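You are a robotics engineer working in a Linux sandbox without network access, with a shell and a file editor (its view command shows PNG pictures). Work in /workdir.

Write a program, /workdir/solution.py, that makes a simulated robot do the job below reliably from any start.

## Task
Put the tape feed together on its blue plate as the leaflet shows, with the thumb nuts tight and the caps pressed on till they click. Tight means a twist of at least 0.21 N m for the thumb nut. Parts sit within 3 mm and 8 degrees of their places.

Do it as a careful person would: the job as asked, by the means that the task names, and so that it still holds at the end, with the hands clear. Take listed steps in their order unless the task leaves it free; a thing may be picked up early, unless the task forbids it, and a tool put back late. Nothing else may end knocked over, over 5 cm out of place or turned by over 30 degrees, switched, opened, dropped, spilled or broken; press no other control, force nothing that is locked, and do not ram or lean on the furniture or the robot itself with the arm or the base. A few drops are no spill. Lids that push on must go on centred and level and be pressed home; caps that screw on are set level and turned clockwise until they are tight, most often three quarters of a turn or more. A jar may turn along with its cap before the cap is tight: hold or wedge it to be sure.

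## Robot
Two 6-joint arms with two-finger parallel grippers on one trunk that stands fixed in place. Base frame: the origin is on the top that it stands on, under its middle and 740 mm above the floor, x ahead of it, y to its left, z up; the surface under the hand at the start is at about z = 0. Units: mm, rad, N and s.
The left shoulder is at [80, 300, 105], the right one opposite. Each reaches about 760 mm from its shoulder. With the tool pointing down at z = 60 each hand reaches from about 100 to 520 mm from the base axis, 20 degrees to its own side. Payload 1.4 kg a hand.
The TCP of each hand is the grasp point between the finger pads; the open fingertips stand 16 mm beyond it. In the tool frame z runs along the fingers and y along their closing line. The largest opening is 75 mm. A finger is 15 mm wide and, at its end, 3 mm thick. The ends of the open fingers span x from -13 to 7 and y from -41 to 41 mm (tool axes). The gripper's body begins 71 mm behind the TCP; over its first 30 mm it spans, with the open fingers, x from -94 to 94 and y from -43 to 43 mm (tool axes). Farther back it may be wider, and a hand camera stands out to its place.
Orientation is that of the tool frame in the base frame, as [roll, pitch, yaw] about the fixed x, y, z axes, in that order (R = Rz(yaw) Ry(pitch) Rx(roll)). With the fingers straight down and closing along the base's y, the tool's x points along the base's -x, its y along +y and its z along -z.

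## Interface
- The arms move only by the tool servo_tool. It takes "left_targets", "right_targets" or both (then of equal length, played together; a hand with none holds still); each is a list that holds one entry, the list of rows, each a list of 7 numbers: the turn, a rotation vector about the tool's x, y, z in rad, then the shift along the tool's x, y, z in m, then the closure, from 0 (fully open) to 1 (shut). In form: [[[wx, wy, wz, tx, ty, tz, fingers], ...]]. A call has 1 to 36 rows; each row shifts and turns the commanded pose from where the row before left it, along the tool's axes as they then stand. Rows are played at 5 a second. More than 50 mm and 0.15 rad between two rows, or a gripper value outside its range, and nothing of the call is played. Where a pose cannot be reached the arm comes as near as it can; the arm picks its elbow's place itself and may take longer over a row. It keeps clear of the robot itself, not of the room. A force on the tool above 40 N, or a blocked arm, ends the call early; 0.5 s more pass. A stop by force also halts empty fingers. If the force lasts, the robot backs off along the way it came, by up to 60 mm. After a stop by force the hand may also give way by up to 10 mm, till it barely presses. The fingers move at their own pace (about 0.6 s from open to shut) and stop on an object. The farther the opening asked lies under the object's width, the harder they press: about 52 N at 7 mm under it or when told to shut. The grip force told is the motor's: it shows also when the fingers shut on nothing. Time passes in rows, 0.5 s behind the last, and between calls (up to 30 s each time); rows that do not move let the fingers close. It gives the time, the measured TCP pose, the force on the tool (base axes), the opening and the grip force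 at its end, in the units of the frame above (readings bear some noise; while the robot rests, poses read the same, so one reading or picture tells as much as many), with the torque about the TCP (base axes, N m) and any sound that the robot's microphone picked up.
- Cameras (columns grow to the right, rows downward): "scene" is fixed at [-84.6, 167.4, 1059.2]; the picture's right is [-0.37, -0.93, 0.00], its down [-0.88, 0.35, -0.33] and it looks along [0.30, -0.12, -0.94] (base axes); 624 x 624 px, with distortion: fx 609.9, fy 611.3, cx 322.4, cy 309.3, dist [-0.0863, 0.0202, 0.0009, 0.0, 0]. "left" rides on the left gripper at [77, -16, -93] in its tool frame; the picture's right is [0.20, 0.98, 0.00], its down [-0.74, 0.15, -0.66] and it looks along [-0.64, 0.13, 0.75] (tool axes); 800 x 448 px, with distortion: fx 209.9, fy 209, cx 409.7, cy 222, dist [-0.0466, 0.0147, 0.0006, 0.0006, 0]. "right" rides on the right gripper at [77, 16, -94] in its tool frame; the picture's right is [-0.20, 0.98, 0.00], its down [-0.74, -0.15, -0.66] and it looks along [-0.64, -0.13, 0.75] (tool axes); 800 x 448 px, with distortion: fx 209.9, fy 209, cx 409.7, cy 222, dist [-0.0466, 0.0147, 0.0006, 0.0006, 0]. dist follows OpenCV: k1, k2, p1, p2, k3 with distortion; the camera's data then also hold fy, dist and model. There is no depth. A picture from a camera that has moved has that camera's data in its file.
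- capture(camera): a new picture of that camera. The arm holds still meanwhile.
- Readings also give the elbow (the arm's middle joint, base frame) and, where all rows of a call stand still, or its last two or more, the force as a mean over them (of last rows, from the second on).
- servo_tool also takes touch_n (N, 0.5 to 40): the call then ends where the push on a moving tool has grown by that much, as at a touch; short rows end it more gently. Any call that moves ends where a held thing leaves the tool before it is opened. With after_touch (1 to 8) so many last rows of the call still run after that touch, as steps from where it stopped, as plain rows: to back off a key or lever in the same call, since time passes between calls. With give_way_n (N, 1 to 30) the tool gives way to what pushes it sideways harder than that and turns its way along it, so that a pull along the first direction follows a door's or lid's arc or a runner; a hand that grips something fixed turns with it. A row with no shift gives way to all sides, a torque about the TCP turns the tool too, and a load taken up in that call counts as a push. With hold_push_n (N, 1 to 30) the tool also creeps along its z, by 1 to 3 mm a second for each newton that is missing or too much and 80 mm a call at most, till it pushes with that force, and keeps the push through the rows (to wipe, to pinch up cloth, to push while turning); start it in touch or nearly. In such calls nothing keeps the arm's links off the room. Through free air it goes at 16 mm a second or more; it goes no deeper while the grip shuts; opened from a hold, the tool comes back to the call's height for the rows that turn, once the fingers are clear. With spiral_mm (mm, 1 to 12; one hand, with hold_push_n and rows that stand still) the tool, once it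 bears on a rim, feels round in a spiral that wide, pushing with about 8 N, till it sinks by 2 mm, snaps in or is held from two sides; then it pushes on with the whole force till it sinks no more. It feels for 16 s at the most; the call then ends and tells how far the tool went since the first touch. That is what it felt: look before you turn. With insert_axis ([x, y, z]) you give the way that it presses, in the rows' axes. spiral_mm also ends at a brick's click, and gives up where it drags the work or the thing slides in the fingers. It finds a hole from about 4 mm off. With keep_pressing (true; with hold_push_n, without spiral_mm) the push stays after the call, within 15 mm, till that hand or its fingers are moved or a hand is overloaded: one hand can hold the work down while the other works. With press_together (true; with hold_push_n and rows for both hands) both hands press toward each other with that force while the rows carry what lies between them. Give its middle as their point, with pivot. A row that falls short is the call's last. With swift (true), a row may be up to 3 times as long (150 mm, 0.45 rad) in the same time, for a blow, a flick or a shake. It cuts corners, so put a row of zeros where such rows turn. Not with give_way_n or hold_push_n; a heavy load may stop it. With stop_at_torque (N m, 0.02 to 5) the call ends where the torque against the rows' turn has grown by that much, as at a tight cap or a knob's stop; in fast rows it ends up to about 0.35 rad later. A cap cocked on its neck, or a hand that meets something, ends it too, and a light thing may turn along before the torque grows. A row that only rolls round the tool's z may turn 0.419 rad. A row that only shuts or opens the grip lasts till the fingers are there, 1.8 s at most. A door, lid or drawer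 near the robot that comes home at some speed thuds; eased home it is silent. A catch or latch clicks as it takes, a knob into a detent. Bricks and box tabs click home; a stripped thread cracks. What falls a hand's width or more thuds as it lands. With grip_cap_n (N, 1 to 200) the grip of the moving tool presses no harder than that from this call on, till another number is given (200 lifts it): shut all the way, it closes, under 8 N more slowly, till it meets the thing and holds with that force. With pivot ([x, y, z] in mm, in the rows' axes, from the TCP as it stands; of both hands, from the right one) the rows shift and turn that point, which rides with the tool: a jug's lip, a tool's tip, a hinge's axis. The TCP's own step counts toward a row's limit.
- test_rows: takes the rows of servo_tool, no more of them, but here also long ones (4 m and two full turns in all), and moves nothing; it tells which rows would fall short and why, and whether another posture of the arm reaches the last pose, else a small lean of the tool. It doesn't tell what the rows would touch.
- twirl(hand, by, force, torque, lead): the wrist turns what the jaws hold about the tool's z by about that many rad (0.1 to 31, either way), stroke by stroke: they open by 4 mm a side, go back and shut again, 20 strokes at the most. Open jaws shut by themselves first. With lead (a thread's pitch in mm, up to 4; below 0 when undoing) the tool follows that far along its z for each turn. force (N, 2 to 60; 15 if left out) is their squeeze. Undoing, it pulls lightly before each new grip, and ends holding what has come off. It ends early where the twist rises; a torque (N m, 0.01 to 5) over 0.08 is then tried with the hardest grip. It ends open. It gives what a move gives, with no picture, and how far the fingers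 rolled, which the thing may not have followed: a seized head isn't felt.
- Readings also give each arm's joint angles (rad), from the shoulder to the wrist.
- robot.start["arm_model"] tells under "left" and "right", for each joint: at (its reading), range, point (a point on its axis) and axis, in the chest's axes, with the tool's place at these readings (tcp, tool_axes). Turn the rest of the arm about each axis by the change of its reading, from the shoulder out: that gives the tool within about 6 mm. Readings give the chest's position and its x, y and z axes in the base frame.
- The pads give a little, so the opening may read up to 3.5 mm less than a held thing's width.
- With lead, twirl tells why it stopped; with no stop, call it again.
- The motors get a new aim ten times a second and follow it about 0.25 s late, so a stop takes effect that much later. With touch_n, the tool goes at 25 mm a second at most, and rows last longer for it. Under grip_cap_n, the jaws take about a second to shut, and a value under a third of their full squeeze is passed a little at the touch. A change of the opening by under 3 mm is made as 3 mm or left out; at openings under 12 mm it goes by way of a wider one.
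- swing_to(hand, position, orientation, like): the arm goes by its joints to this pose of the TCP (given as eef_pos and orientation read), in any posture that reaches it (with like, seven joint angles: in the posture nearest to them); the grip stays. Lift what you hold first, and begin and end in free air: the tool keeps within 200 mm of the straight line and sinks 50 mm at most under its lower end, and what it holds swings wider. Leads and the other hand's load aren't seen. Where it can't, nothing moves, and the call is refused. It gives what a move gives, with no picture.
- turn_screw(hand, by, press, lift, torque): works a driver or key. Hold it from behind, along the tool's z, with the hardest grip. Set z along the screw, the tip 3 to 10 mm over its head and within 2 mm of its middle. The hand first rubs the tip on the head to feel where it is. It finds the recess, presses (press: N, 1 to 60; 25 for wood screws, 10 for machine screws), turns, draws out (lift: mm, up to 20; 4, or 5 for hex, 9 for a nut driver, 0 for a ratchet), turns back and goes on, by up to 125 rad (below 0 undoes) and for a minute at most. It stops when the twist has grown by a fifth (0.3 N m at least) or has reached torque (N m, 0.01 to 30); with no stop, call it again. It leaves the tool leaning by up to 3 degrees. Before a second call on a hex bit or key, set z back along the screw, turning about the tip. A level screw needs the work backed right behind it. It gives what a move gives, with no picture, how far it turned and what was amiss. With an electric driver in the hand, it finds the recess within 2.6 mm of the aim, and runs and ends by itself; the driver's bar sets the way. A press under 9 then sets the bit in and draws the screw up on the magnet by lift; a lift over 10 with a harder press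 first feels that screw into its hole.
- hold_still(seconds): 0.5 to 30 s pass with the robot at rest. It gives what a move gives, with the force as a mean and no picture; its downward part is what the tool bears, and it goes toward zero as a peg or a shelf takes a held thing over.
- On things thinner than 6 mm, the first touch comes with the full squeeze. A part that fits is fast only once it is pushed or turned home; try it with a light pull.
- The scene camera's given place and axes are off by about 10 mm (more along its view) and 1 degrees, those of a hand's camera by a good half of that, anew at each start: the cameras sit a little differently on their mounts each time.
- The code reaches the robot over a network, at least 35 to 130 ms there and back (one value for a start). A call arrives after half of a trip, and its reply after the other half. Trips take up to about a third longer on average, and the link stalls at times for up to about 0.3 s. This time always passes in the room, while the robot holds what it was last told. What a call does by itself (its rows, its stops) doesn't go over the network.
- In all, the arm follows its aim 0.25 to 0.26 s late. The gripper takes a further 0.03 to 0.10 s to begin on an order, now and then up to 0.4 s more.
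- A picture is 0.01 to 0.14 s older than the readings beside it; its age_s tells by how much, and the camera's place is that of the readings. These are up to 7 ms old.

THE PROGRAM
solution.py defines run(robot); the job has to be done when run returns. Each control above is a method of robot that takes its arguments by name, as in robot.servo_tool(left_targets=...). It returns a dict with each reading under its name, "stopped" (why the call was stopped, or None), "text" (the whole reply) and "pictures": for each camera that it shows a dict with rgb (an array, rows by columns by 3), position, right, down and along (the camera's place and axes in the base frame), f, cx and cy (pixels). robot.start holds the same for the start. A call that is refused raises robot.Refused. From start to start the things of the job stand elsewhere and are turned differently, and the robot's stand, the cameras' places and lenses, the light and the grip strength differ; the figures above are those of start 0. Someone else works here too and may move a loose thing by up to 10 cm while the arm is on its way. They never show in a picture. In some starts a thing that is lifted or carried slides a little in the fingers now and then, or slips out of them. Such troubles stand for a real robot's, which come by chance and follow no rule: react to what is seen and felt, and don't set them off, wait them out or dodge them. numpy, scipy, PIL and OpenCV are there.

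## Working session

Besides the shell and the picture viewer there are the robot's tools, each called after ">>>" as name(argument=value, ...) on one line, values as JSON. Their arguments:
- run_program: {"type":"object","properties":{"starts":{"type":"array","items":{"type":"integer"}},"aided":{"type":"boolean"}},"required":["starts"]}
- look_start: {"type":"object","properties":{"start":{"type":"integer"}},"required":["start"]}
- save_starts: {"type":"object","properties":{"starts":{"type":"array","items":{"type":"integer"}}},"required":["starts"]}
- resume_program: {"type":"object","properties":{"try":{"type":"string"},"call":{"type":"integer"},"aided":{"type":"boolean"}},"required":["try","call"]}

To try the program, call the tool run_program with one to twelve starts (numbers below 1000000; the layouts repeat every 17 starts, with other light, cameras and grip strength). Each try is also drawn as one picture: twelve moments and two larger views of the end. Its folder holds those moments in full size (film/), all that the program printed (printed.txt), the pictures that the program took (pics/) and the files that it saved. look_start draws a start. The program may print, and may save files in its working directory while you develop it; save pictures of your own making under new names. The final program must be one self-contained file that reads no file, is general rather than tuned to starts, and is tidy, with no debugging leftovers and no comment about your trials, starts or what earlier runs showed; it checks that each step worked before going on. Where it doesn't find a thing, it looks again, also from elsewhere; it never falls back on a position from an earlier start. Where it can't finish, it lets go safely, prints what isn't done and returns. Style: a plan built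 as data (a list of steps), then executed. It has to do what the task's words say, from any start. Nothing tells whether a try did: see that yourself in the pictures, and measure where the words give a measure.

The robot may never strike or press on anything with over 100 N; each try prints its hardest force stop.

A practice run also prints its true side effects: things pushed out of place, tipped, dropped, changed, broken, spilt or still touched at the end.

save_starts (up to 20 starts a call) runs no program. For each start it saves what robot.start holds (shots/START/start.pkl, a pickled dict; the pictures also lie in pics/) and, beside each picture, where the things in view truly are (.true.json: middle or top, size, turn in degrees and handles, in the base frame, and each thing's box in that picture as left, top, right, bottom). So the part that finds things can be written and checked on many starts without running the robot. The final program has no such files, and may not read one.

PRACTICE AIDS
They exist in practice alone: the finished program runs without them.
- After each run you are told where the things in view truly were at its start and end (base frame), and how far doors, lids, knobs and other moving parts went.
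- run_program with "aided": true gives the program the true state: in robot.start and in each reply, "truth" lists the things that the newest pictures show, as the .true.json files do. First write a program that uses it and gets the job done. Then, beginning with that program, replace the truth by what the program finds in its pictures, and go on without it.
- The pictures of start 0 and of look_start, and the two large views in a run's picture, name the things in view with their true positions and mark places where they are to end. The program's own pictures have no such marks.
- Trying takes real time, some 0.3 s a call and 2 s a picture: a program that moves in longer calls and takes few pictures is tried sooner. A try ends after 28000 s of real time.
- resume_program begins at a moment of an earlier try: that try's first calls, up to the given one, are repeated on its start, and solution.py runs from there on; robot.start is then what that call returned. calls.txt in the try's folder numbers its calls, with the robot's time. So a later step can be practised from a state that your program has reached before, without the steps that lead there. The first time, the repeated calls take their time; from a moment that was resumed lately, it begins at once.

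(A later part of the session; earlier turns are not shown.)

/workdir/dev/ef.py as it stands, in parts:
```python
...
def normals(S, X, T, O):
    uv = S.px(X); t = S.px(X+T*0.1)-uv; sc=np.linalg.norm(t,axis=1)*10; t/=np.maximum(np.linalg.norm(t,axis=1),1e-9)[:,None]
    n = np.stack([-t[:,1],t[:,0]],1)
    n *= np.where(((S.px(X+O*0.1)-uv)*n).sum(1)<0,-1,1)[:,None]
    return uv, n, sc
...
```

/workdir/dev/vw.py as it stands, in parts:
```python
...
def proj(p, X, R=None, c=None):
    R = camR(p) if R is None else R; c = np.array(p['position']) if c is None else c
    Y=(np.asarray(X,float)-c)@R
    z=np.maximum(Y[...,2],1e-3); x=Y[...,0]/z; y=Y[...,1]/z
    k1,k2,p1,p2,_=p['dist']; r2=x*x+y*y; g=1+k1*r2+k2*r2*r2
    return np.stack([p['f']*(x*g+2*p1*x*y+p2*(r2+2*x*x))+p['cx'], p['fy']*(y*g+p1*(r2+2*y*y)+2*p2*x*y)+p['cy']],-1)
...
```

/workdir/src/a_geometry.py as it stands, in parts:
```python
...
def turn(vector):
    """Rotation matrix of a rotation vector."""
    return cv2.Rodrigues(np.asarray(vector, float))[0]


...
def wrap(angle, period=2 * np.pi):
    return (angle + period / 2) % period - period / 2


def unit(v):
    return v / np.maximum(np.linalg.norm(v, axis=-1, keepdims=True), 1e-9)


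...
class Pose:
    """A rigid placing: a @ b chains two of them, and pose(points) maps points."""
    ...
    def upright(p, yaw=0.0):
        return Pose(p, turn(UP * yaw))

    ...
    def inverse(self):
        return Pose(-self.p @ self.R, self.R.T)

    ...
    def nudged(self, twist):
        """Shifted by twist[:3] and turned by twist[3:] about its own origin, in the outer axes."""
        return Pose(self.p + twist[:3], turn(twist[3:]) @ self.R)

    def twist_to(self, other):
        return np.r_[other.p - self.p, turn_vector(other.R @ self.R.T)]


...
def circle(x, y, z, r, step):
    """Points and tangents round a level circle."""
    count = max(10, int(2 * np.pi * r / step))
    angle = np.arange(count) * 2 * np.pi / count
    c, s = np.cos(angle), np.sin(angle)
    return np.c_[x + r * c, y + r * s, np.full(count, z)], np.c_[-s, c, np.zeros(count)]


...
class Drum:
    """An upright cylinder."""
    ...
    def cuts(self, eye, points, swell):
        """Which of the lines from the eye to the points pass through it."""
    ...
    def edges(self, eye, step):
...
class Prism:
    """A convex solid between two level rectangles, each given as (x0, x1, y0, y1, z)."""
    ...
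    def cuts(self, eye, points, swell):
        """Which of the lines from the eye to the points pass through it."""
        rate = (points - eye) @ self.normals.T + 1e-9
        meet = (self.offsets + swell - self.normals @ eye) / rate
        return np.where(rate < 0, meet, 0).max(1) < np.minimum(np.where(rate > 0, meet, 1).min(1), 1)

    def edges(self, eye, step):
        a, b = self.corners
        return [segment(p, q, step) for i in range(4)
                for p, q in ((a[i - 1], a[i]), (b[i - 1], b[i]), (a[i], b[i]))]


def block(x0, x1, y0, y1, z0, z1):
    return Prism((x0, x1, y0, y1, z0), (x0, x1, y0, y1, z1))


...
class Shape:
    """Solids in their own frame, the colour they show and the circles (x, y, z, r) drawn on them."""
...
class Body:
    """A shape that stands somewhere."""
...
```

```bash
cd /workdir; cat > src/b_kit.py <<'EOF'
# ---------------------------------------------------------------- the kit and the gripper

# Colours as (log red/green, log blue/green, log brightness) against the green top, each with its spread.
HUES = {
    'top': ((0.0, -0.01, -0.15), (0.05, 0.06, 0.6)),
    'blue': ((0.03, 0.30, 0.0), (0.04, 0.06, 0.6)),
    'steel': ((0.12, 0.20, 0.5), (0.03, 0.04, 0.35)),
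    'black': ((0.12, 0.19, -0.85), (0.08, 0.09, 0.3)),
    'white': ((0.15, 0.11, 0.6), (0.03, 0.035, 0.35)),
    'cream': ((0.2, -0.02, 0.55), (0.04, 0.06, 0.4)),
    'brass': ((0.3, -0.75, 0.3), (0.13, 0.28, 0.6)),
    'orange': ((0.78, -0.5, 0.4), (0.12, 0.16, 0.5)),
    'green': ((-0.52, -0.18, -0.3), (0.16, 0.08, 0.5)),
    'red': ((1.0, 0.05, 0.2), (0.25, 0.12, 0.5)),
}

DECK = 10.0
PLATE = Shape([block(-75, 75, -130, 130, 0, DECK)], 'blue')
SPINDLE, NEAR_GUIDE, FAR_GUIDE = (16.0, 80.0), (-49.0, 17.0), (45.0, -13.0)
NEAR_AXLE, FAR_AXLE, PINS = (-26.0, -67.0), (28.0, -67.0), ((-17.0, -118.0), (22.0, -118.0))
POSTS = Shape([Drum(4, DECK, 72, *SPINDLE)]
              + [Drum(r, DECK, z, *at) for at in (NEAR_GUIDE, FAR_GUIDE) for r, z in ((9, 16), (4, 50))]
              + [Drum(r, DECK, z, *at) for at in (NEAR_AXLE, FAR_AXLE) for r, z in ((6, 44), (4, 68))]
              + [Drum(3, DECK, 22, *at) for at in PINS], 'steel')
TABS = Shape([block(-12, 12, -152, 152, 0, 3)] + [Drum(5, 3, 7, 0, y) for y in (-141, 141)], 'blue')

SHAPES = {
    'washer': Shape([Drum(20, 0, 8)], 'red', [(0, 0, 8, 4.5)]),
    'platter': Shape([Drum(39, 0, 3), Drum(12, 3, 23)], 'steel', [(0, 0, 23, 4.5)]),
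    'reel': Shape([Drum(29, 0, 19)], 'cream', [(0, 0, 19, 14.5)]),
    'keeper': Shape([Drum(35, 0, 3), Drum(12, 3, 16)], 'black', [(0, 0, 16, 4.5)]),
    'bush': Shape([Drum(12, 0, 10)], 'brass', [(0, 0, 10, 6.6)]),
    'drive roller': Shape([Drum(25.5, 0, 22)], 'green', [(0, 0, 22, 13), (0, 0, 22, 6.6)]),
    'pinch roller': Shape([Drum(25.5, 0, 22)], 'orange', [(0, 0, 22, 13), (0, 0, 22, 6.6)]),
    'bridge': Shape([block(-44, 44, -13, 13, 0, 10)], 'steel', [(x, 0, 10, 4.6) for x in (-27, 27)]),
    'guide roller': Shape([Drum(16, 0, 2), Drum(12, 2, 22), Drum(16, 22, 24)], 'white', [(0, 0, 24, 4.5)]),
    'tape guide': Shape([block(-28, 28, -9, 9, 0, 20), block(-12, -2.5, -9, 9, 20, 40), block(2.5, 12, -9, 9, 20, 40)],
                        'brass', [(x, 0, 20, 3.6) for x in (-19.5, 19.5)]),
    'nut': Shape([Drum(13.8, 0, 15)], 'brass', [(0, 0, 15, 4)]),
    'cap': Shape([Drum(9, 0, 14)], 'red'),
}

# A finger in the tool frame, from its tip up: z, x of its far edge, y of its inner and outer face.
FINGER_LEVELS = ((16, -4.2, 0.1, 2.56), (0, -18.5, 0.16, 5.45), (-11.7, -29.1, 0.94, 7.54),
                 (-32, -47.3, 2.17, 15.97), (-54, -75, 3.3, 25.1), (-71, -94, 3.3, 25.1))
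FINGER_FRONT, FINGER_TIP, WIDEST = 7.0, 16.0, 75.0


def fingers(opening, levels=FINGER_LEVELS):
    """Both fingers in the tool frame."""
    def section(level, sign):
        z, far, inner, outer = level
        return far, FINGER_FRONT, sign * (opening / 2 + inner), sign * (opening / 2 + outer), z
    return Shape([Prism(section(a, sign), section(b, sign)) for sign in (-1, 1) for a, b in zip(levels, levels[1:])])


EOF
cat > src/c_vision.py <<'EOF'
# ---------------------------------------------------------------- pictures

def camera_pose(picture):
    """The camera's pose as the picture tells it."""
    u, _, v = np.linalg.svd(np.array([picture['right'], picture['down'], picture['along']], float).T)
    return Pose(picture['position'], u @ v)


def stiffness(shift, spin):
    """Information matrix of a pose that is known to within these spreads (one, or one per axis)."""
    return np.diag(1 / np.r_[np.broadcast_to(shift, 3), np.broadcast_to(spin, 3)] ** 2)


def sample(image, pixels):
    pixels = pixels.astype(np.float32)
    return cv2.remap(image, pixels[..., 0], pixels[..., 1], cv2.INTER_LINEAR, borderMode=cv2.BORDER_REPLICATE)


class Shot:
    """A picture, where it was taken from, and which colour each pixel shows."""

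    def __init__(self, picture, pose):
        self.pose = pose
        self.focal = np.array([picture['f'], picture.get('fy', picture['f'])], float)
        self.centre = np.array([picture['cx'], picture['cy']], float)
        self.distortion = np.r_[np.array(picture.get('dist', []), float), np.zeros(5)][:5]
        rgb = np.asarray(picture['rgb'], np.float32)
        self.size = np.array(rgb.shape[1::-1])
        self.tone = (rgb / 255) ** 1.6
        self.hues = self._classify(np.log(cv2.GaussianBlur(rgb, (0, 0), 0.7) + 3))

    def _classify(self, logs):
        x, y = np.meshgrid(np.arange(60.0, 560, 8), np.arange(-480.0, 360, 8))
        pixels = self.project(np.stack([x, y, 0 * x], -1))
        top = sample(logs, pixels)[self.shows(pixels)]
        if len(top) < 50:
            top = logs[::8, ::8].reshape(-1, 3)
        green = top[:, 1] - (top[:, 0] + top[:, 2]) / 2
        logs = logs - np.median(top[green > np.percentile(green, 85) - 0.07], axis=0)
        red, green, blue = cv2.split(logs)
        traits = red - green, blue - green, np.maximum(np.maximum(red, green), blue)
        best, hues = np.full(red.shape, 16, np.float32), np.full(red.shape, -1, np.int8)
        for index, (means, spreads) in enumerate(HUES.values()):
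            gap = sum(((trait - mean) / spread) ** 2 for trait, mean, spread in zip(traits, means, spreads))
            hues[gap < best] = index
            best = np.minimum(best, gap)
        return hues

    def mask(self, hue):
        return (self.hues == list(HUES).index(hue)).astype(np.float32)

    def project(self, points):
        local = (points - self.pose.p) @ self.pose.R
        x, y = (np.clip(local[..., i] / np.maximum(local[..., 2], 1e-3), -4, 4) for i in (0, 1))
        k1, k2, p1, p2, k3 = self.distortion
        r2 = x * x + y * y
        gain = 1 + r2 * (k1 + r2 * (k2 + r2 * k3))
        bent = np.stack([x * gain + 2 * p1 * x * y + p2 * (r2 + 2 * x * x),
                         y * gain + p1 * (r2 + 2 * y * y) + 2 * p2 * x * y], -1)
        return np.where(local[..., 2:] > 1, bent * self.focal + self.centre, -1e4)

    def on_level(self, pixels, z):
        """Where the lines of sight of these pixels meet the level z; not a number where they never do."""
        matrix = np.array([[self.focal[0], 0, self.centre[0]], [0, self.focal[1], self.centre[1]], [0, 0, 1]])
        flat = cv2.undistortPointsIter(np.asarray(pixels, float).reshape(-1, 1, 2), matrix, self.distortion,
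                                       None, None, (cv2.TERM_CRITERIA_COUNT, 30, 0))[:, 0]
        rays = np.c_[flat, np.ones(len(flat))] @ self.pose.R.T
        return self.pose.p + rays * ((z - self.pose.p[2]) / np.where(rays[:, 2] < -0.05, rays[:, 2], np.nan))[:, None]

    def shows(self, pixels, margin=3):
        return ((pixels > margin) & (pixels < self.size - 1 - margin)).all(-1)


class Outline:
    """Points on those edges of a body that a shot should show, each with the direction across its edge.

    On the silhouette that direction points outward.
    """

    def __init__(self, shot, body, screens):
        shape, eye = body.shape, body.pose.inverse(shot.pose.p)
        pixel = np.linalg.norm(eye) / shot.focal[0]
        points, tangents = shape.edges(eye, 1.6 * pixel)
        world = body.pose(points)
        pixels = shot.project(world)
        keep = shot.shows(pixels, 4) & ~shape.cuts(eye, points, -0.25)
        self.expected = int(keep.sum())
        for screen in screens:
            keep &= ~screen.cuts(shot.pose.p, world + 4 * unit(shot.pose.p - world), pixel)
        self.points, self.pixels, world = points[keep], pixels[keep], world[keep]
        across = unit(np.cross(tangents[keep], self.points - eye)) * 0.7 * pixel
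        hits = [shape.cuts(eye, eye + 3 * (self.points + sign * across - eye), 0) for sign in (1, -1)]
        self.rim = hits[0] != hits[1]
        across[hits[0] & self.rim] *= -1
        along = shot.project(world + 0.1 * tangents[keep] @ body.pose.R.T) - self.pixels
        self.weights = np.minimum(np.linalg.norm(along, axis=1) * 10 * pixel, 1)
        self.normals = unit(along[:, ::-1] * (-1, 1))
        outward = shot.project(body.pose(self.points + across)) - self.pixels
        self.normals[(outward * self.normals).sum(1) < 0] *= -1

    def profiles(self, image, steps):
        lines = self.pixels[:, None] + self.normals[:, None] * steps[:, None]
        sideways = (self.normals[:, ::-1] * (-0.8, 0.8))[:, None]
        return (sample(image, lines - sideways) + sample(image, lines) + sample(image, lines + sideways)) / 3

    def colour_steps(self, mask, reach):
        """How far out from each silhouette point the body's colour ends, and how clearly."""
        steps = np.arange(-reach - 3.0, reach + 3.5)
        sums = np.cumsum(np.pad(self.profiles(mask, steps), ((0, 0), (1, 0))), axis=1)
        drops = (sums[:, 3:-4] - sums[:, :-7] - sums[:, 7:] + sums[:, 4:-3]) / 3
        best = (drops - 0.3 * np.abs(steps[3:-3]) / reach).argmax(1)
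        return steps[3:-3][best], self.rim * (drops[np.arange(len(best)), best] > 0.5)

    def sharp_steps(self, tone, reach):
        """How far across from each point the picture has an edge, to a fraction of a pixel, and how clearly."""
        steps = np.arange(-reach - 1.75, reach + 2, 0.5)
        lines = self.profiles(tone, steps)
        slopes = np.linalg.norm(lines[:, 3:] - lines[:, :-3], axis=2)
        middles, rows = steps[:-3] + 0.75, np.arange(len(lines))
        peaks = (slopes[:, 2:-2] >= slopes[:, 1:-3]) & (slopes[:, 2:-2] >= slopes[:, 3:-1])
        score = peaks * slopes[:, 2:-2] * np.exp(-(middles[2:-2] / reach) ** 2 * 1.5)
        best = score.argmax(1) + 2
        before, peak, after = (slopes[rows, best + i] for i in (-2, 0, 2))
        offsets = middles[best] + np.clip(0.5 * (after - before) / np.maximum(2 * peak - before - after, 1e-6), -0.6, 0.6)
        contrast = peak / (np.linalg.norm(lines[rows, best + 1] + lines[rows, best + 2], axis=1) / 2 + 0.06)
        return offsets, peaks.any(1) * np.clip((contrast - 0.06) / 0.12, 0, 1)


@dataclass
class Fit:
    """A pose that was fitted to a picture, and how well the picture bears it out."""
    pose: Pose
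    information: np.ndarray
    support: float = 0.0
    colour: float = 0.0
    share: float = 0.0


def fit_body(shot, body, prior, screens=(), reaches=(5,), select=None):
    """Moves a body till its edges lie on those in the picture: by its colour first, then finely.

    The prior holds it to where it was given; select may rule out points of its shape.
    """
    pose, mask = body.pose, shot.mask(body.shape.hue)
    for stage, reach in enumerate((*reaches, 2.5, 1.5, 1.5)):
        outline = Outline(shot, Body(body.shape, pose), screens)
        if len(outline.points) < 8:
            return Fit(body.pose, np.zeros((6, 6)))
        wanted = outline.weights * (select(outline.points) if select else 1)
        if stage < len(reaches):
            (offsets, trust), noise = outline.colour_steps(mask, reach), reach / 4
        else:
            (offsets, trust), noise = outline.sharp_steps(shot.tone, reach), reach / 4
            sides = outline.profiles(mask, np.array([-3.0, -2, 2, 3]))
            coloured = sides[:, :2].max(1) > sides[:, 2:].min(1) + 0.3
            trust = trust * np.where(outline.rim & ~coloured, 0.15, 1)
        targets, swell = outline.pixels + outline.normals * offsets[:, None], 0.0
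        for _ in range(4):
            world = pose(outline.points)
            pixels = shot.project(world)
            misses = ((targets - pixels) * outline.normals).sum(1) - swell * outline.rim
            rates = np.stack([((shot.project(world + 0.01 * axis) - pixels) * outline.normals).sum(1) * 100
                              for axis in np.eye(3)], 1)
            rates = np.c_[rates, np.cross(world - pose.p, rates), outline.rim]
            weights = wanted * trust / (noise ** 2 + misses ** 2) / 3
            seen = rates.T @ (rates * weights[:, None])
            seen[6, 6] += 1 / 0.12 ** 2
            pull = rates.T @ (weights * misses) + np.r_[prior @ pose.twist_to(body.pose), -swell / 0.12 ** 2]
            step = np.linalg.solve(seen + np.pad(prior, (0, 1)), pull)
            pose, swell = pose.nudged(step[:6]), swell + step[6]
    total = max(wanted.sum(), 1e-6)
    return Fit(pose, seen[:6, :6] - np.outer(seen[:6, 6], seen[6, :6]) / seen[6, 6],
               support=float(wanted @ ((np.abs(misses) < 0.75) & (trust > 0.02)) / total),
               colour=float(wanted @ (outline.rim & coloured) / max(wanted @ outline.rim, 1e-6)),
               share=len(outline.points) / max(outline.expected, 1))


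def find_plate(shot):
    """The plate's rough pose in a view from above, or None."""
    x, y = np.meshgrid(np.arange(0.0, 700, 2), np.arange(-600.0, 600, 2))
    grid = np.stack([x, y, np.full_like(x, DECK)], -1)
    pixels = shot.project(grid)
    blue = (cv2.blur(sample(shot.mask('blue'), pixels) * shot.shows(pixels), (5, 5)) > 0.5).astype(np.uint8)
    blue = cv2.morphologyEx(blue, cv2.MORPH_OPEN, np.ones((7, 7), np.uint8))
    count, labels = cv2.connectedComponents(blue)
    found = []
    for label in range(1, count):
        middle, (a, b), angle = cv2.minAreaRect(grid[labels == label][:, :2].astype(np.float32))
        misfit = abs(min(a, b) - 150) + abs(max(a, b) - 260)
        if misfit < 50:
            found.append((misfit, Pose.upright((*middle, 0), wrap(np.radians(angle + 90 * (a > b)), np.pi))))
    return min(found, key=lambda entry: entry[0])[1] if found else None


EOF
cat > src/d_model.py <<'EOF'
# ---------------------------------------------------------------- where the hands truly are

SIDES = ('left', 'right')
JOINTS = [0, 1, 3, 4, 5, 6]


def read_pose(reply, side):
    roll, pitch, yaw = reply[side + '_orientation']
    return Pose(reply[side + '_eef_pos'], turn([0, 0, yaw]) @ turn([0, pitch, 0]) @ turn([roll, 0, 0]))


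class Chain:
    """The joints of an arm, as its readings have them."""

    def __init__(self, start, side):
        model, chest = start['arm_model'][side], np.array(start['chest position'], float)
        axes = np.array(start['chest axes'], float)
        self.home, self.limits = np.array(model['at'])[JOINTS], np.array(model['range'])[JOINTS]
        self.points = np.array(model['point'])[JOINTS] @ axes + chest
        self.axes = unit(np.array(model['axis'])[JOINTS] @ axes)
        u, _, v = np.linalg.svd((np.array(model['tool_axes']) @ axes).T)
        self.tool = Pose(np.array(model['tcp']) @ axes + chest, u @ v)

    def forward(self, angles):
        """The tool's pose, and the twist that each joint gives it."""
        R, shift, axes, points = np.eye(3), np.zeros(3), [], []
        for axis, point, angle in zip(self.axes, self.points, angles - self.home):
            axes.append(R @ axis)
            points.append(R @ point + shift)
            R = R @ turn(axis * angle)
            shift = points[-1] - R @ point
        pose, axes = Pose(shift, R) @ self.tool, np.array(axes)
        return pose, np.vstack([np.cross(axes, pose.p - np.array(points)).T, axes.T])

    def bearing(self, point):
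        return float(np.arctan2(*(point - self.points[0])[1::-1]))

    def solve(self, pose, angles=None):
        """Joint angles for a pose, or None."""
        if angles is None:
            angles, bearing = self.home.copy(), self.bearing(pose.p)
            angles[0] = bearing * self.axes[0, 2]
            angles[5] = wrap(pose.yaw - bearing) * np.sign(self.axes[5, 2])
        scale = np.array([1, 1, 1, 200, 200, 200.0])
        for _ in range(25):
            at, twists = self.forward(angles)
            miss, twists = at.twist_to(pose) * scale, twists * scale[:, None]
            if miss @ miss < 1e-3:
                return angles
            step = np.linalg.solve(twists.T @ twists + 10 * np.eye(6), twists.T @ miss)
            angles = angles + step / max(1, np.abs(step).max() / 0.5)
        return None

    def slack(self, angles):
        """How far the nearest joint is from its end, or the elbow from being stretched."""
        if angles is None:
            return -1.0
        ends = np.minimum(angles - self.limits[:, 0], self.limits[:, 1] - angles)
        return float(min(ends.min(), angles[2] - 0.45))


class Calibration:
    """The errors of both arms' joints and camera mounts, and the plate's pose, fitted to all views so far.

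    Per arm the unknowns are six joint offsets, the sag of four joints and the twist of the camera's mount.
    """
    ARM = np.r_[0.01, 0.01, 0.025, 0.05, 0.05, 0.05, [0.012] * 4, [5.0] * 3, [0.008] * 3]
    SPREADS = np.r_[ARM, ARM, 25, 25, 0.05]
    PLAY = stiffness(0.45, 0.0028)

    def __init__(self, start, plate):
        self.chains = {side: Chain(start, side) for side in SIDES}
        self.mounts = {side: read_pose(start, side).inverse @ camera_pose(start['pictures'][side]) for side in SIDES}
        self.first_plate, self.values, self.views = plate, np.zeros(len(self.SPREADS)), []

    def _own(self, side):
        return SIDES.index(side) * len(self.ARM) + np.arange(len(self.ARM))

    @property
    def plate(self):
        x, y, yaw = self.values[-3:]
        return self.first_plate.nudged(np.array([x, y, 0, 0, 0, yaw]))

    def mount(self, side):
        """The camera in the tool frame."""
        return self.mounts[side].nudged(self.values[self._own(side)[10:]])

    def errors(self, side, angles):
        """True less read joint angles."""
        own, twists = self.values[self._own(side)], self.chains[side].forward(angles)[1]
        return own[:6] - np.r_[0, own[6:10] * twists[2, 1:5] / 300, 0]

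    def tool(self, side, read, angles):
        """The true pose of a tool that is read as given."""
        chain = self.chains[side]
        return chain.forward(angles + self.errors(side, angles))[0] @ chain.forward(angles)[0].inverse @ read

    def add(self, side, fit, camera, reading=None):
        """Takes in a fit of the plate (with the arm's reading) or of the fingers, made for that camera pose."""
        local = np.kron(np.eye(2), camera.R.T)
        self.views.append((side, camera.inverse @ fit.pose, local @ fit.information @ local.T, reading))
        for _ in range(2):
            total, pull = np.diag(1 / self.SPREADS ** 2), -self.values / self.SPREADS ** 2
            for view in self.views:
                miss, rates, weight = self._compare(*view)
                weight = weight / (1 + miss @ weight @ miss / 25)
                total += rates.T @ weight @ rates
                pull += rates.T @ weight @ miss
            self.values = self.values + np.linalg.solve(total, pull)

    def _compare(self, side, seen, information, reading):
        """The twist from the expected to the seen camera pose, its rates with the unknowns, and its weight."""
        own, rates = self._own(side), np.zeros((6, len(self.values)))
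        tool, target = (self.tool(side, *reading), self.plate) if reading else (Pose(), Pose())
        camera = tool @ self.mount(side)
        rates[:, own[10:]] = np.kron(np.eye(2), tool.R)
        axes, to_target = np.kron(np.eye(2), camera.R), carry(target.p - camera.p)
        weight = to_target.T @ axes @ information @ axes.T @ to_target
        play = stiffness(0.1, 0.001)
        if reading:
            twists = self.chains[side].forward(reading[1])[1]
            rates[:, own[:6]] = carry(camera.p - tool.p) @ twists
            rates[:, own[6:10]] = -rates[:, own[1:5]] * twists[2, 1:5] / 300
            rates[:, -3:] = -carry(camera.p - target.p)[:, [0, 1, 5]]
            play = self.PLAY
        weight = weight - weight @ np.linalg.solve(weight + play, weight)
        return camera.twist_to(target @ seen.inverse), rates, weight


def carry(lever):
    """Takes a twist about one point to the same motion as a twist about a point that lies a lever away."""
    matrix = np.eye(6)
    matrix[:3, 3:] = np.cross(np.eye(3), lever).T
    return matrix


EOF
cat > dev/lib.py <<'EOF'
import glob, os
_src=''.join(open(f).read() for f in sorted(glob.glob('/workdir/src/*.py')))
open('/tmp/sol.py','w').write(_src)
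exec(compile(_src,'/tmp/sol.py','exec'))
import pickle, sys, time
from vw import mont
np.set_printoptions(linewidth=220, suppress=True, precision=2)
def draw(pic, shot, bodies, centre, half, out=400, screens=(), col=(0,255,255)):
    u=shot.project(np.array(centre,float)); k=out/2/half
    M=np.array([[-k,0,out/2+u[0]*k],[0,-k,out/2+u[1]*k]])
    im=cv2.warpAffine(pic['rgb'],M,(out,out),flags=cv2.INTER_CUBIC)
    for b in bodies:
        o=Outline(shot,b,screens)
        for q in o.pixels@M[:,:2].T+M[:,2]: cv2.circle(im,(int(round(q[0])),int(round(q[1]))),1 if k>3 else 0,col,-1)
    return im
EOF
cat > dev/t1.py <<'EOF'
import sys; sys.path.insert(0,'dev')
from lib import *
def calibrate(s,l,verbose=True):
    sc=Shot(s['pictures']['scene'],camera_pose(s['pictures']['scene']))
    cal=Calibration(s,find_plate(sc)); n={'left':0,'right':0}; out=[]
    for e in l:
        side=e[1]
        if e[0]!='plate': continue
        pic=e[3]['pictures'][side]; rd=(read_pose(e[2],side),np.array(e[2][side+'_joint angles'])[JOINTS])
        t0=time.time()
        tool=cal.tool(side,*rd); S=Shot(pic,tool@cal.mount(side))
        if n[side]<4:
            S.pose=cal.mount(side); B=Body(fingers(e[2][side+'_opening']),Pose())
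            f=fit_body(S,B,stiffness(5,0.01),reaches=(25,12,5) if n[side]==0 else (5,),select=lambda P:(P[:,0]>-47)&(P[:,2]>-53)&((P[:,0]<6.9)|(np.abs(P[:,1])>39.5)))
            cal.add(side,f,S.pose)
            if verbose: print('fing',side,'%.2f %.2f'%(f.support,f.colour),cal.values[cal._own(side)[10:13]],np.degrees(cal.values[cal._own(side)[13:]]))
            S.pose=tool@cal.mount(side)
        scr=[Body(fingers(75),tool),Body(POSTS,cal.plate),Body(TABS,cal.plate)]
        lev=carry(S.pose.p-cal.plate.p)
        pr=lev.T@(stiffness(15,0.06) if n[side]<2 else stiffness(3,0.015))@lev
        f=fit_body(S,Body(PLATE,cal.plate),pr,scr,reaches=(30,12,5) if n[side]<2 else (8,))
        d=S.pose.twist_to(cal.plate@f.pose.inverse@S.pose)
        P=np.array([0,0,60.]); dp=f.pose(P)-cal.plate(P)
        cal.add(side,f,S.pose,rd); n[side]+=1
        out.append((side,pic,rd,f,S.pose))
        if verbose: print(side,'%.2f %.2f %.2f'%(f.support,f.colour,f.share),d[:3],np.degrees(d[3:]),'dpost',dp,'%.2fs'%(time.time()-t0))
    if verbose:
        for side in SIDES: v=cal.values[cal._own(side)]; print(np.degrees(v[:10]),v[10:13],np.degrees(v[13:]))
        print(cal.plate.p,np.degrees(cal.plate.yaw))
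    return cal,out
if __name__=='__main__':
    s,l=pickle.load(open(sys.argv[1]+'/log.pkl','rb')); calibrate(s,l)
EOF
python3 dev/t1.py runs/007_start7
```

```text
fing right 0.45 0.99 [ 4.81 -0.62 -1.39] [ 0.56 -0.23  0.16]
right 0.92 0.94 0.93 [-2.15 11.41  1.89] [-1.61  1.36 -0.72] dpost [ 2.73 -7.    5.19] 0.25s
fing right 0.47 0.99 [ 4.71 -0.22 -1.44] [ 0.66 -0.2   0.3 ]
right 0.88 0.95 0.91 [2.51 1.06 2.35] [0.21 0.99 0.31] dpost [ 0.51 -1.98 -1.5 ] 0.20s
fing right 0.46 0.98 [ 4.8  -0.22 -1.57] [ 0.66 -0.25  0.3 ]
right 0.99 0.90 0.93 [-1.74 -0.59 -3.12] [ 0.19 -0.33  0.01] dpost [1.02 0.15 2.42] 0.18s
fing right 0.47 0.98 [ 4.84 -0.28 -1.52] [ 0.65 -0.27  0.28]
right 0.81 0.95 0.86 [-3.04  0.   -0.44] [-0.   -0.13 -0.24] dpost [ 2.08 -0.06  0.48] 0.19s
right 0.75 0.99 0.75 [-3.32 -5.94 -1.47] [ 0.26 -0.89  0.03] dpost [1.36 5.31 0.24] 0.07s
right 0.96 0.91 0.90 [-0.48  0.09 -1.56] [ 0.15 -0.13  0.31] dpost [ 0.93 -0.76  1.05] 0.07s
right 0.83 0.97 0.82 [-2.79  1.   -0.34] [-0.37 -0.19 -0.09] dpost [2.06 0.02 1.19] 0.07s
right 0.82 0.93 0.81 [-1.82  0.24  0.32] [-0.16 -0.3  -0.1 ] dpost [ 0.86  0.19 -0.06] 0.08s
right 0.69 0.97 0.88 [ 0.92  1.69 -0.63] [-0.19  0.27 -0.02] dpost [-0.33 -1.2   1.54] 0.11s
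right 0.74 0.99 0.68 [-0.93 -6.23 -1.64] [0.25 0.02 0.1 ] dpost [1.35 5.53 0.71] 0.08s
right 0.83 0.98 0.89 [-2.46  1.16 -0.31] [-0.26 -0.4   0.21] dpost [ 2.14 -1.    0.23] 0.08s
right 0.85 1.00 0.86 [-1.2  -0.12  0.7 ] [ 0.2  -0.34 -0.17] dpost [-0.12 -0.3  -1.4 ] 0.08s
fing left 0.49 0.96 [ 4.94  5.24 -3.09] [-0.5   0.27  0.18]
left 0.81 0.92 0.92 [-3.65  0.68 -1.72] [ 2.86 -0.43  0.25] dpost [ 2.63 -7.39  1.97] 0.29s
fing left 0.52 0.97 [ 4.82  5.09 -3.25] [-0.57  0.39  0.15]
left 0.94 0.95 0.95 [ 2.3  -0.8  -0.75] [0.5 0.5 0. ] dpost [-1.15 -0.34  1.38] 0.24s
fing left 0.51 0.97 [ 4.88  5.27 -3.31] [-0.52  0.39  0.2 ]
left 0.79 0.95 0.89 [-1.46 -0.89 -1.42] [ 0.17 -0.18 -0.23] dpost [1.15 0.94 1.16] 0.22s
fing left 0.49 0.99 [ 4.86  5.25 -3.32] [-0.53  0.41  0.19]
left 0.95 0.94 0.82 [ 1.47 -0.94  1.3 ] [-0.21  0.14  0.2 ] dpost [-1.43  1.25 -1.46] 0.22s
left 0.95 0.96 0.86 [ 0.06 -0.79 -0.7 ] [0.28 0.16 0.07] dpost [0.22 0.03 1.28] 0.09s
left 0.96 0.94 0.85 [-1.11 -1.03  0.94] [-0.13 -0.27 -0.27] dpost [ 0.72  1.54 -1.28] 0.09s
left 0.76 0.96 0.88 [-0.16 -0.55 -0.96] [ 0.08  0.02 -0.1 ] dpost [0.26 0.52 1.05] 0.10s
left 0.94 0.92 0.95 [ 1.5  -0.54  1.05] [-0.07  0.2  -0.15] dpost [-1.14  0.83 -0.82] 0.10s
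left 0.94 0.89 0.95 [ 1.14  0.58 -0.38] [-0.04  0.11 -0.18] dpost [-0.98 -0.37  0.47] 0.10s
left 0.93 0.97 0.87 [ 0.31 -0.79  0.7 ] [-0.1   0.2  -0.21] dpost [ 0.59  1.32 -0.64] 0.10s
left 0.97 0.97 0.74 [ 0.05 -1.61  0.52] [ 0.54 -0.08  0.19] dpost [-0.45  0.19  0.05] 0.10s
left 0.82 0.95 0.95 [ 2.6  -0.64 -0.62] [ 0.2   0.86 -0.28] dpost [-0.97  0.6   1.66] 0.11s
[ 0.7  -0.42  0.55  0.92  2.69  0.52  0.32  0.02  0.2  -0.19] [ 4.83  5.27 -3.36] [-0.51  0.43  0.21]
[ 0.32  0.09  0.09  1.11  0.86  0.85  0.23 -0.06  0.   -0.47] [ 4.78 -0.24 -1.57] [ 0.66 -0.23  0.28]
[360.59  72.17   0.  ] -0.06661352588861982
```

```bash
cd /workdir; ls; wc -l src/*.py dev/*.py; ls runs
```

```text
dev
pics
runs
shots
solution.py
src
start0
v
  207 src/a_geometry.py
   56 src/b_kit.py
  194 src/c_vision.py
  136 src/d_model.py
   79 dev/base.py
  102 dev/ef.py
   70 dev/fing2.py
   44 dev/kin.py
   15 dev/lib.py
   13 dev/p1.py
   45 dev/p10.py
   20 dev/p2.py
   17 dev/p3.py
   40 dev/p4.py
   34 dev/p5.py
   16 dev/p6.py
   24 dev/p7.py
   39 dev/p8.py
   27 dev/p9.py
   32 dev/t1.py
   23 dev/vw.py
 1233 total
002_start1
003_start0
004_start0
005_start0
005_start3
005_start7
006_start3
007_start7
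```

```bash
cd /workdir; cat src/a_geometry.py src/b_kit.py
```

```text
"""Puts the tape feed together on its blue plate, in the order of the leaflet.

Lengths are in mm and angles in rad. Things are found by fitting their outlines to the pictures.
The plate, whose shape is known, serves to work out where each hand truly is.
"""
import itertools
from dataclasses import dataclass, field

import cv2
import numpy as np

UP = np.array([0.0, 0.0, 1.0])


# ---------------------------------------------------------------- poses and shapes

def turn(vector):
    """Rotation matrix of a rotation vector."""
    return cv2.Rodrigues(np.asarray(vector, float))[0]


def turn_vector(R):
    """Rotation vector of a rotation matrix."""
    axis = np.array([R[2, 1] - R[1, 2], R[0, 2] - R[2, 0], R[1, 0] - R[0, 1]]) / 2
    sine, cosine = np.linalg.norm(axis), (np.trace(R) - 1) / 2
    if cosine < -0.99:
        return cv2.Rodrigues(R)[0].ravel()
    return axis * (np.arctan2(sine, cosine) / sine if sine > 1e-9 else 1.0)


def turn_onto(a, b):
    """The shortest rotation that takes the unit vector a to the unit vector b."""
    axis = np.cross(a, b)
    sine = np.linalg.norm(axis)
    return turn(axis / sine * np.arctan2(sine, a @ b)) if sine > 1e-9 else np.eye(3)


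def wrap(angle, period=2 * np.pi):
    return (angle + period / 2) % period - period / 2


def unit(v):
    return v / np.maximum(np.linalg.norm(v, axis=-1, keepdims=True), 1e-9)


def flat_gap(a, b):
    """Distance between two points as seen from above."""
    return float(np.hypot(a[0] - b[0], a[1] - b[1]))


class Pose:
    """A rigid placing: a @ b chains two of them, and pose(points) maps points."""

    def __init__(self, p=(0, 0, 0), R=None):
        self.p = np.array(p, float)
        self.R = np.eye(3) if R is None else R

    @staticmethod
    def upright(p, yaw=0.0):
        return Pose(p, turn(UP * yaw))

    def __call__(self, points):
        return np.asarray(points, float) @ self.R.T + self.p

    def __matmul__(self, other):
        return Pose(self(other.p), self.R @ other.R)

    @property
    def inverse(self):
        return Pose(-self.p @ self.R, self.R.T)

    @property
    def yaw(self):
        return float(np.arctan2(-self.R[0, 1], self.R[1, 1]))

    @property
    def tilt(self):
        return float(np.arccos(np.clip(self.R[2, 2], -1, 1)))

    def shifted(self, by):
        return Pose(self.p + by, self.R)

    def nudged(self, twist):
        """Shifted by twist[:3] and turned by twist[3:] about its own origin, in the outer axes."""
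        return Pose(self.p + twist[:3], turn(twist[3:]) @ self.R)

    def twist_to(self, other):
        return np.r_[other.p - self.p, turn_vector(other.R @ self.R.T)]


def segment(a, b, step):
    """Points and tangents along a straight edge."""
    a, b = np.array(a, float), np.array(b, float)
    count = max(1, int(np.linalg.norm(b - a) / step))
    points = a + (b - a) * ((np.arange(count) + 0.5) / count)[:, None]
    return points, np.tile(unit(b - a), (count, 1))


def circle(x, y, z, r, step):
    """Points and tangents round a level circle."""
    count = max(10, int(2 * np.pi * r / step))
    angle = np.arange(count) * 2 * np.pi / count
    c, s = np.cos(angle), np.sin(angle)
    return np.c_[x + r * c, y + r * s, np.full(count, z)], np.c_[-s, c, np.zeros(count)]


@dataclass(frozen=True)
class Drum:
    """An upright cylinder."""
    r: float
    z0: float
    z1: float
    x: float = 0.0
    y: float = 0.0

    def distance(self, points):
        radial = np.hypot(points[:, 0] - self.x, points[:, 1] - self.y) - self.r
        axial = np.maximum(self.z0 - points[:, 2], points[:, 2] - self.z1)
        return np.hypot(np.maximum(radial, 0), np.maximum(axial, 0)) + np.minimum(np.maximum(radial, axial), 0)

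    def cuts(self, eye, points, swell):
        """Which of the lines from the eye to the points pass through it."""
        o, d = eye[:2] - (self.x, self.y), points - eye + 1e-9
        a, b = (d[:, :2] ** 2).sum(1), d[:, :2] @ o
        square = b * b - a * (o @ o - (self.r + swell) ** 2)
        root = np.sqrt(np.maximum(square, 0))
        ends = (np.array([[self.z0 - swell], [self.z1 + swell]]) - eye[2]) / d[:, 2]
        enter = np.maximum(np.maximum((-b - root) / a, ends.min(0)), 0)
        leave = np.minimum(np.minimum((root - b) / a, ends.max(0)), 1)
        return (square > 0) & (enter < leave)

    def edges(self, eye, step):
        found = [circle(self.x, self.y, z, self.r, step) for z in (self.z0, self.z1)]
        away = flat_gap(eye, (self.x, self.y))
        if away > self.r and self.z1 - self.z0 > 5:
            for sign in (-1, 1):
                angle = np.arctan2(eye[1] - self.y, eye[0] - self.x) + sign * np.arccos(self.r / away)
                x, y = self.x + self.r * np.cos(angle), self.y + self.r * np.sin(angle)
                found.append(segment((x, y, self.z0), (x, y, self.z1), step * 1.5))
        return found


class Prism:
    """A convex solid between two level rectangles, each given as (x0, x1, y0, y1, z)."""

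    def __init__(self, one, other):
        self.corners = np.array([[(x0, y0, z), (x1, y0, z), (x1, y1, z), (x0, y1, z)]
                                 for x0, x1, y0, y1, z in (one, other)], float)
        a, b = self.corners
        normals = np.vstack([np.cross(np.roll(a, -1, 0) - a, b - a), UP, UP])
        anchors = np.vstack([a, a[0], b[0]])
        inward = ((self.corners.mean((0, 1)) - anchors) * normals).sum(1) > 0
        self.normals = unit(np.where(inward[:, None], -normals, normals))
        self.offsets = (self.normals * anchors).sum(1)

    def distance(self, points):
        return (points @ self.normals.T - self.offsets).max(1)

    def cuts(self, eye, points, swell):
        """Which of the lines from the eye to the points pass through it."""
        rate = (points - eye) @ self.normals.T + 1e-9
        meet = (self.offsets + swell - self.normals @ eye) / rate
        return np.where(rate < 0, meet, 0).max(1) < np.minimum(np.where(rate > 0, meet, 1).min(1), 1)

    def edges(self, eye, step):
        a, b = self.corners
        return [segment(p, q, step) for i in range(4)
                for p, q in ((a[i - 1], a[i]), (b[i - 1], b[i]), (a[i], b[i]))]


def block(x0, x1, y0, y1, z0, z1):
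    return Prism((x0, x1, y0, y1, z0), (x0, x1, y0, y1, z1))


@dataclass(eq=False)
class Shape:
    """Solids in their own frame, the colour they show and the circles (x, y, z, r) drawn on them."""
    solids: list
    hue: str = 'black'
    marks: list = field(default_factory=list)

    def distance(self, points):
        return np.min([solid.distance(points) for solid in self.solids], axis=0)

    def cuts(self, eye, points, swell):
        return np.any([solid.cuts(eye, points, swell) for solid in self.solids], axis=0)

    def edges(self, eye, step):
        found = [edge for solid in self.solids for edge in solid.edges(eye, step)]
        found += [circle(*mark, step) for mark in self.marks]
        return np.vstack([edge[0] for edge in found]), np.vstack([edge[1] for edge in found])


@dataclass(eq=False)
class Body:
    """A shape that stands somewhere."""
    shape: Shape
    pose: Pose

    def distance(self, points):
        return self.shape.distance(self.pose.inverse(points))

    def cuts(self, eye, points, swell):
        back = self.pose.inverse
        return self.shape.cuts(back(eye), back(points), swell)


# ---------------------------------------------------------------- the kit and the gripper

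# Colours as (log red/green, log blue/green, log brightness) against the green top, each with its spread.
HUES = {
    'top': ((0.0, -0.01, -0.15), (0.05, 0.06, 0.6)),
    'blue': ((0.03, 0.30, 0.0), (0.04, 0.06, 0.6)),
    'steel': ((0.12, 0.20, 0.5), (0.03, 0.04, 0.35)),
    'black': ((0.12, 0.19, -0.85), (0.08, 0.09, 0.3)),
    'white': ((0.15, 0.11, 0.6), (0.03, 0.035, 0.35)),
    'cream': ((0.2, -0.02, 0.55), (0.04, 0.06, 0.4)),
    'brass': ((0.3, -0.75, 0.3), (0.13, 0.28, 0.6)),
    'orange': ((0.78, -0.5, 0.4), (0.12, 0.16, 0.5)),
    'green': ((-0.52, -0.18, -0.3), (0.16, 0.08, 0.5)),
    'red': ((1.0, 0.05, 0.2), (0.25, 0.12, 0.5)),
}

DECK = 10.0
PLATE = Shape([block(-75, 75, -130, 130, 0, DECK)], 'blue')
SPINDLE, NEAR_GUIDE, FAR_GUIDE = (16.0, 80.0), (-49.0, 17.0), (45.0, -13.0)
NEAR_AXLE, FAR_AXLE, PINS = (-26.0, -67.0), (28.0, -67.0), ((-17.0, -118.0), (22.0, -118.0))
POSTS = Shape([Drum(4, DECK, 72, *SPINDLE)]
              + [Drum(r, DECK, z, *at) for at in (NEAR_GUIDE, FAR_GUIDE) for r, z in ((9, 16), (4, 50))]
              + [Drum(r, DECK, z, *at) for at in (NEAR_AXLE, FAR_AXLE) for r, z in ((6, 44), (4, 68))]
              + [Drum(3, DECK, 22, *at) for at in PINS], 'steel')
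TABS = Shape([block(-12, 12, -152, 152, 0, 3)] + [Drum(5, 3, 7, 0, y) for y in (-141, 141)], 'blue')

SHAPES = {
    'washer': Shape([Drum(20, 0, 8)], 'red', [(0, 0, 8, 4.5)]),
    'platter': Shape([Drum(39, 0, 3), Drum(12, 3, 23)], 'steel', [(0, 0, 23, 4.5)]),
    'reel': Shape([Drum(29, 0, 19)], 'cream', [(0, 0, 19, 14.5)]),
    'keeper': Shape([Drum(35, 0, 3), Drum(12, 3, 16)], 'black', [(0, 0, 16, 4.5)]),
    'bush': Shape([Drum(12, 0, 10)], 'brass', [(0, 0, 10, 6.6)]),
    'drive roller': Shape([Drum(25.5, 0, 22)], 'green', [(0, 0, 22, 13), (0, 0, 22, 6.6)]),
    'pinch roller': Shape([Drum(25.5, 0, 22)], 'orange', [(0, 0, 22, 13), (0, 0, 22, 6.6)]),
    'bridge': Shape([block(-44, 44, -13, 13, 0, 10)], 'steel', [(x, 0, 10, 4.6) for x in (-27, 27)]),
    'guide roller': Shape([Drum(16, 0, 2), Drum(12, 2, 22), Drum(16, 22, 24)], 'white', [(0, 0, 24, 4.5)]),
    'tape guide': Shape([block(-28, 28, -9, 9, 0, 20), block(-12, -2.5, -9, 9, 20, 40), block(2.5, 12, -9, 9, 20, 40)],
                        'brass', [(x, 0, 20, 3.6) for x in (-19.5, 19.5)]),
    'nut': Shape([Drum(13.8, 0, 15)], 'brass', [(0, 0, 15, 4)]),
    'cap': Shape([Drum(9, 0, 14)], 'red'),
}

# A finger in the tool frame, from its tip up: z, x of its far edge, y of its inner and outer face.
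FINGER_LEVELS = ((16, -4.2, 0.1, 2.56), (0, -18.5, 0.16, 5.45), (-11.7, -29.1, 0.94, 7.54),
                 (-32, -47.3, 2.17, 15.97), (-54, -75, 3.3, 25.1), (-71, -94, 3.3, 25.1))
FINGER_FRONT, FINGER_TIP, WIDEST = 7.0, 16.0, 75.0


def fingers(opening, levels=FINGER_LEVELS):
    """Both fingers in the tool frame."""
    def section(level, sign):
        z, far, inner, outer = level
        return far, FINGER_FRONT, sign * (opening / 2 + inner), sign * (opening / 2 + outer), z
    return Shape([Prism(section(a, sign), section(b, sign)) for sign in (-1, 1) for a, b in zip(levels, levels[1:])])
```

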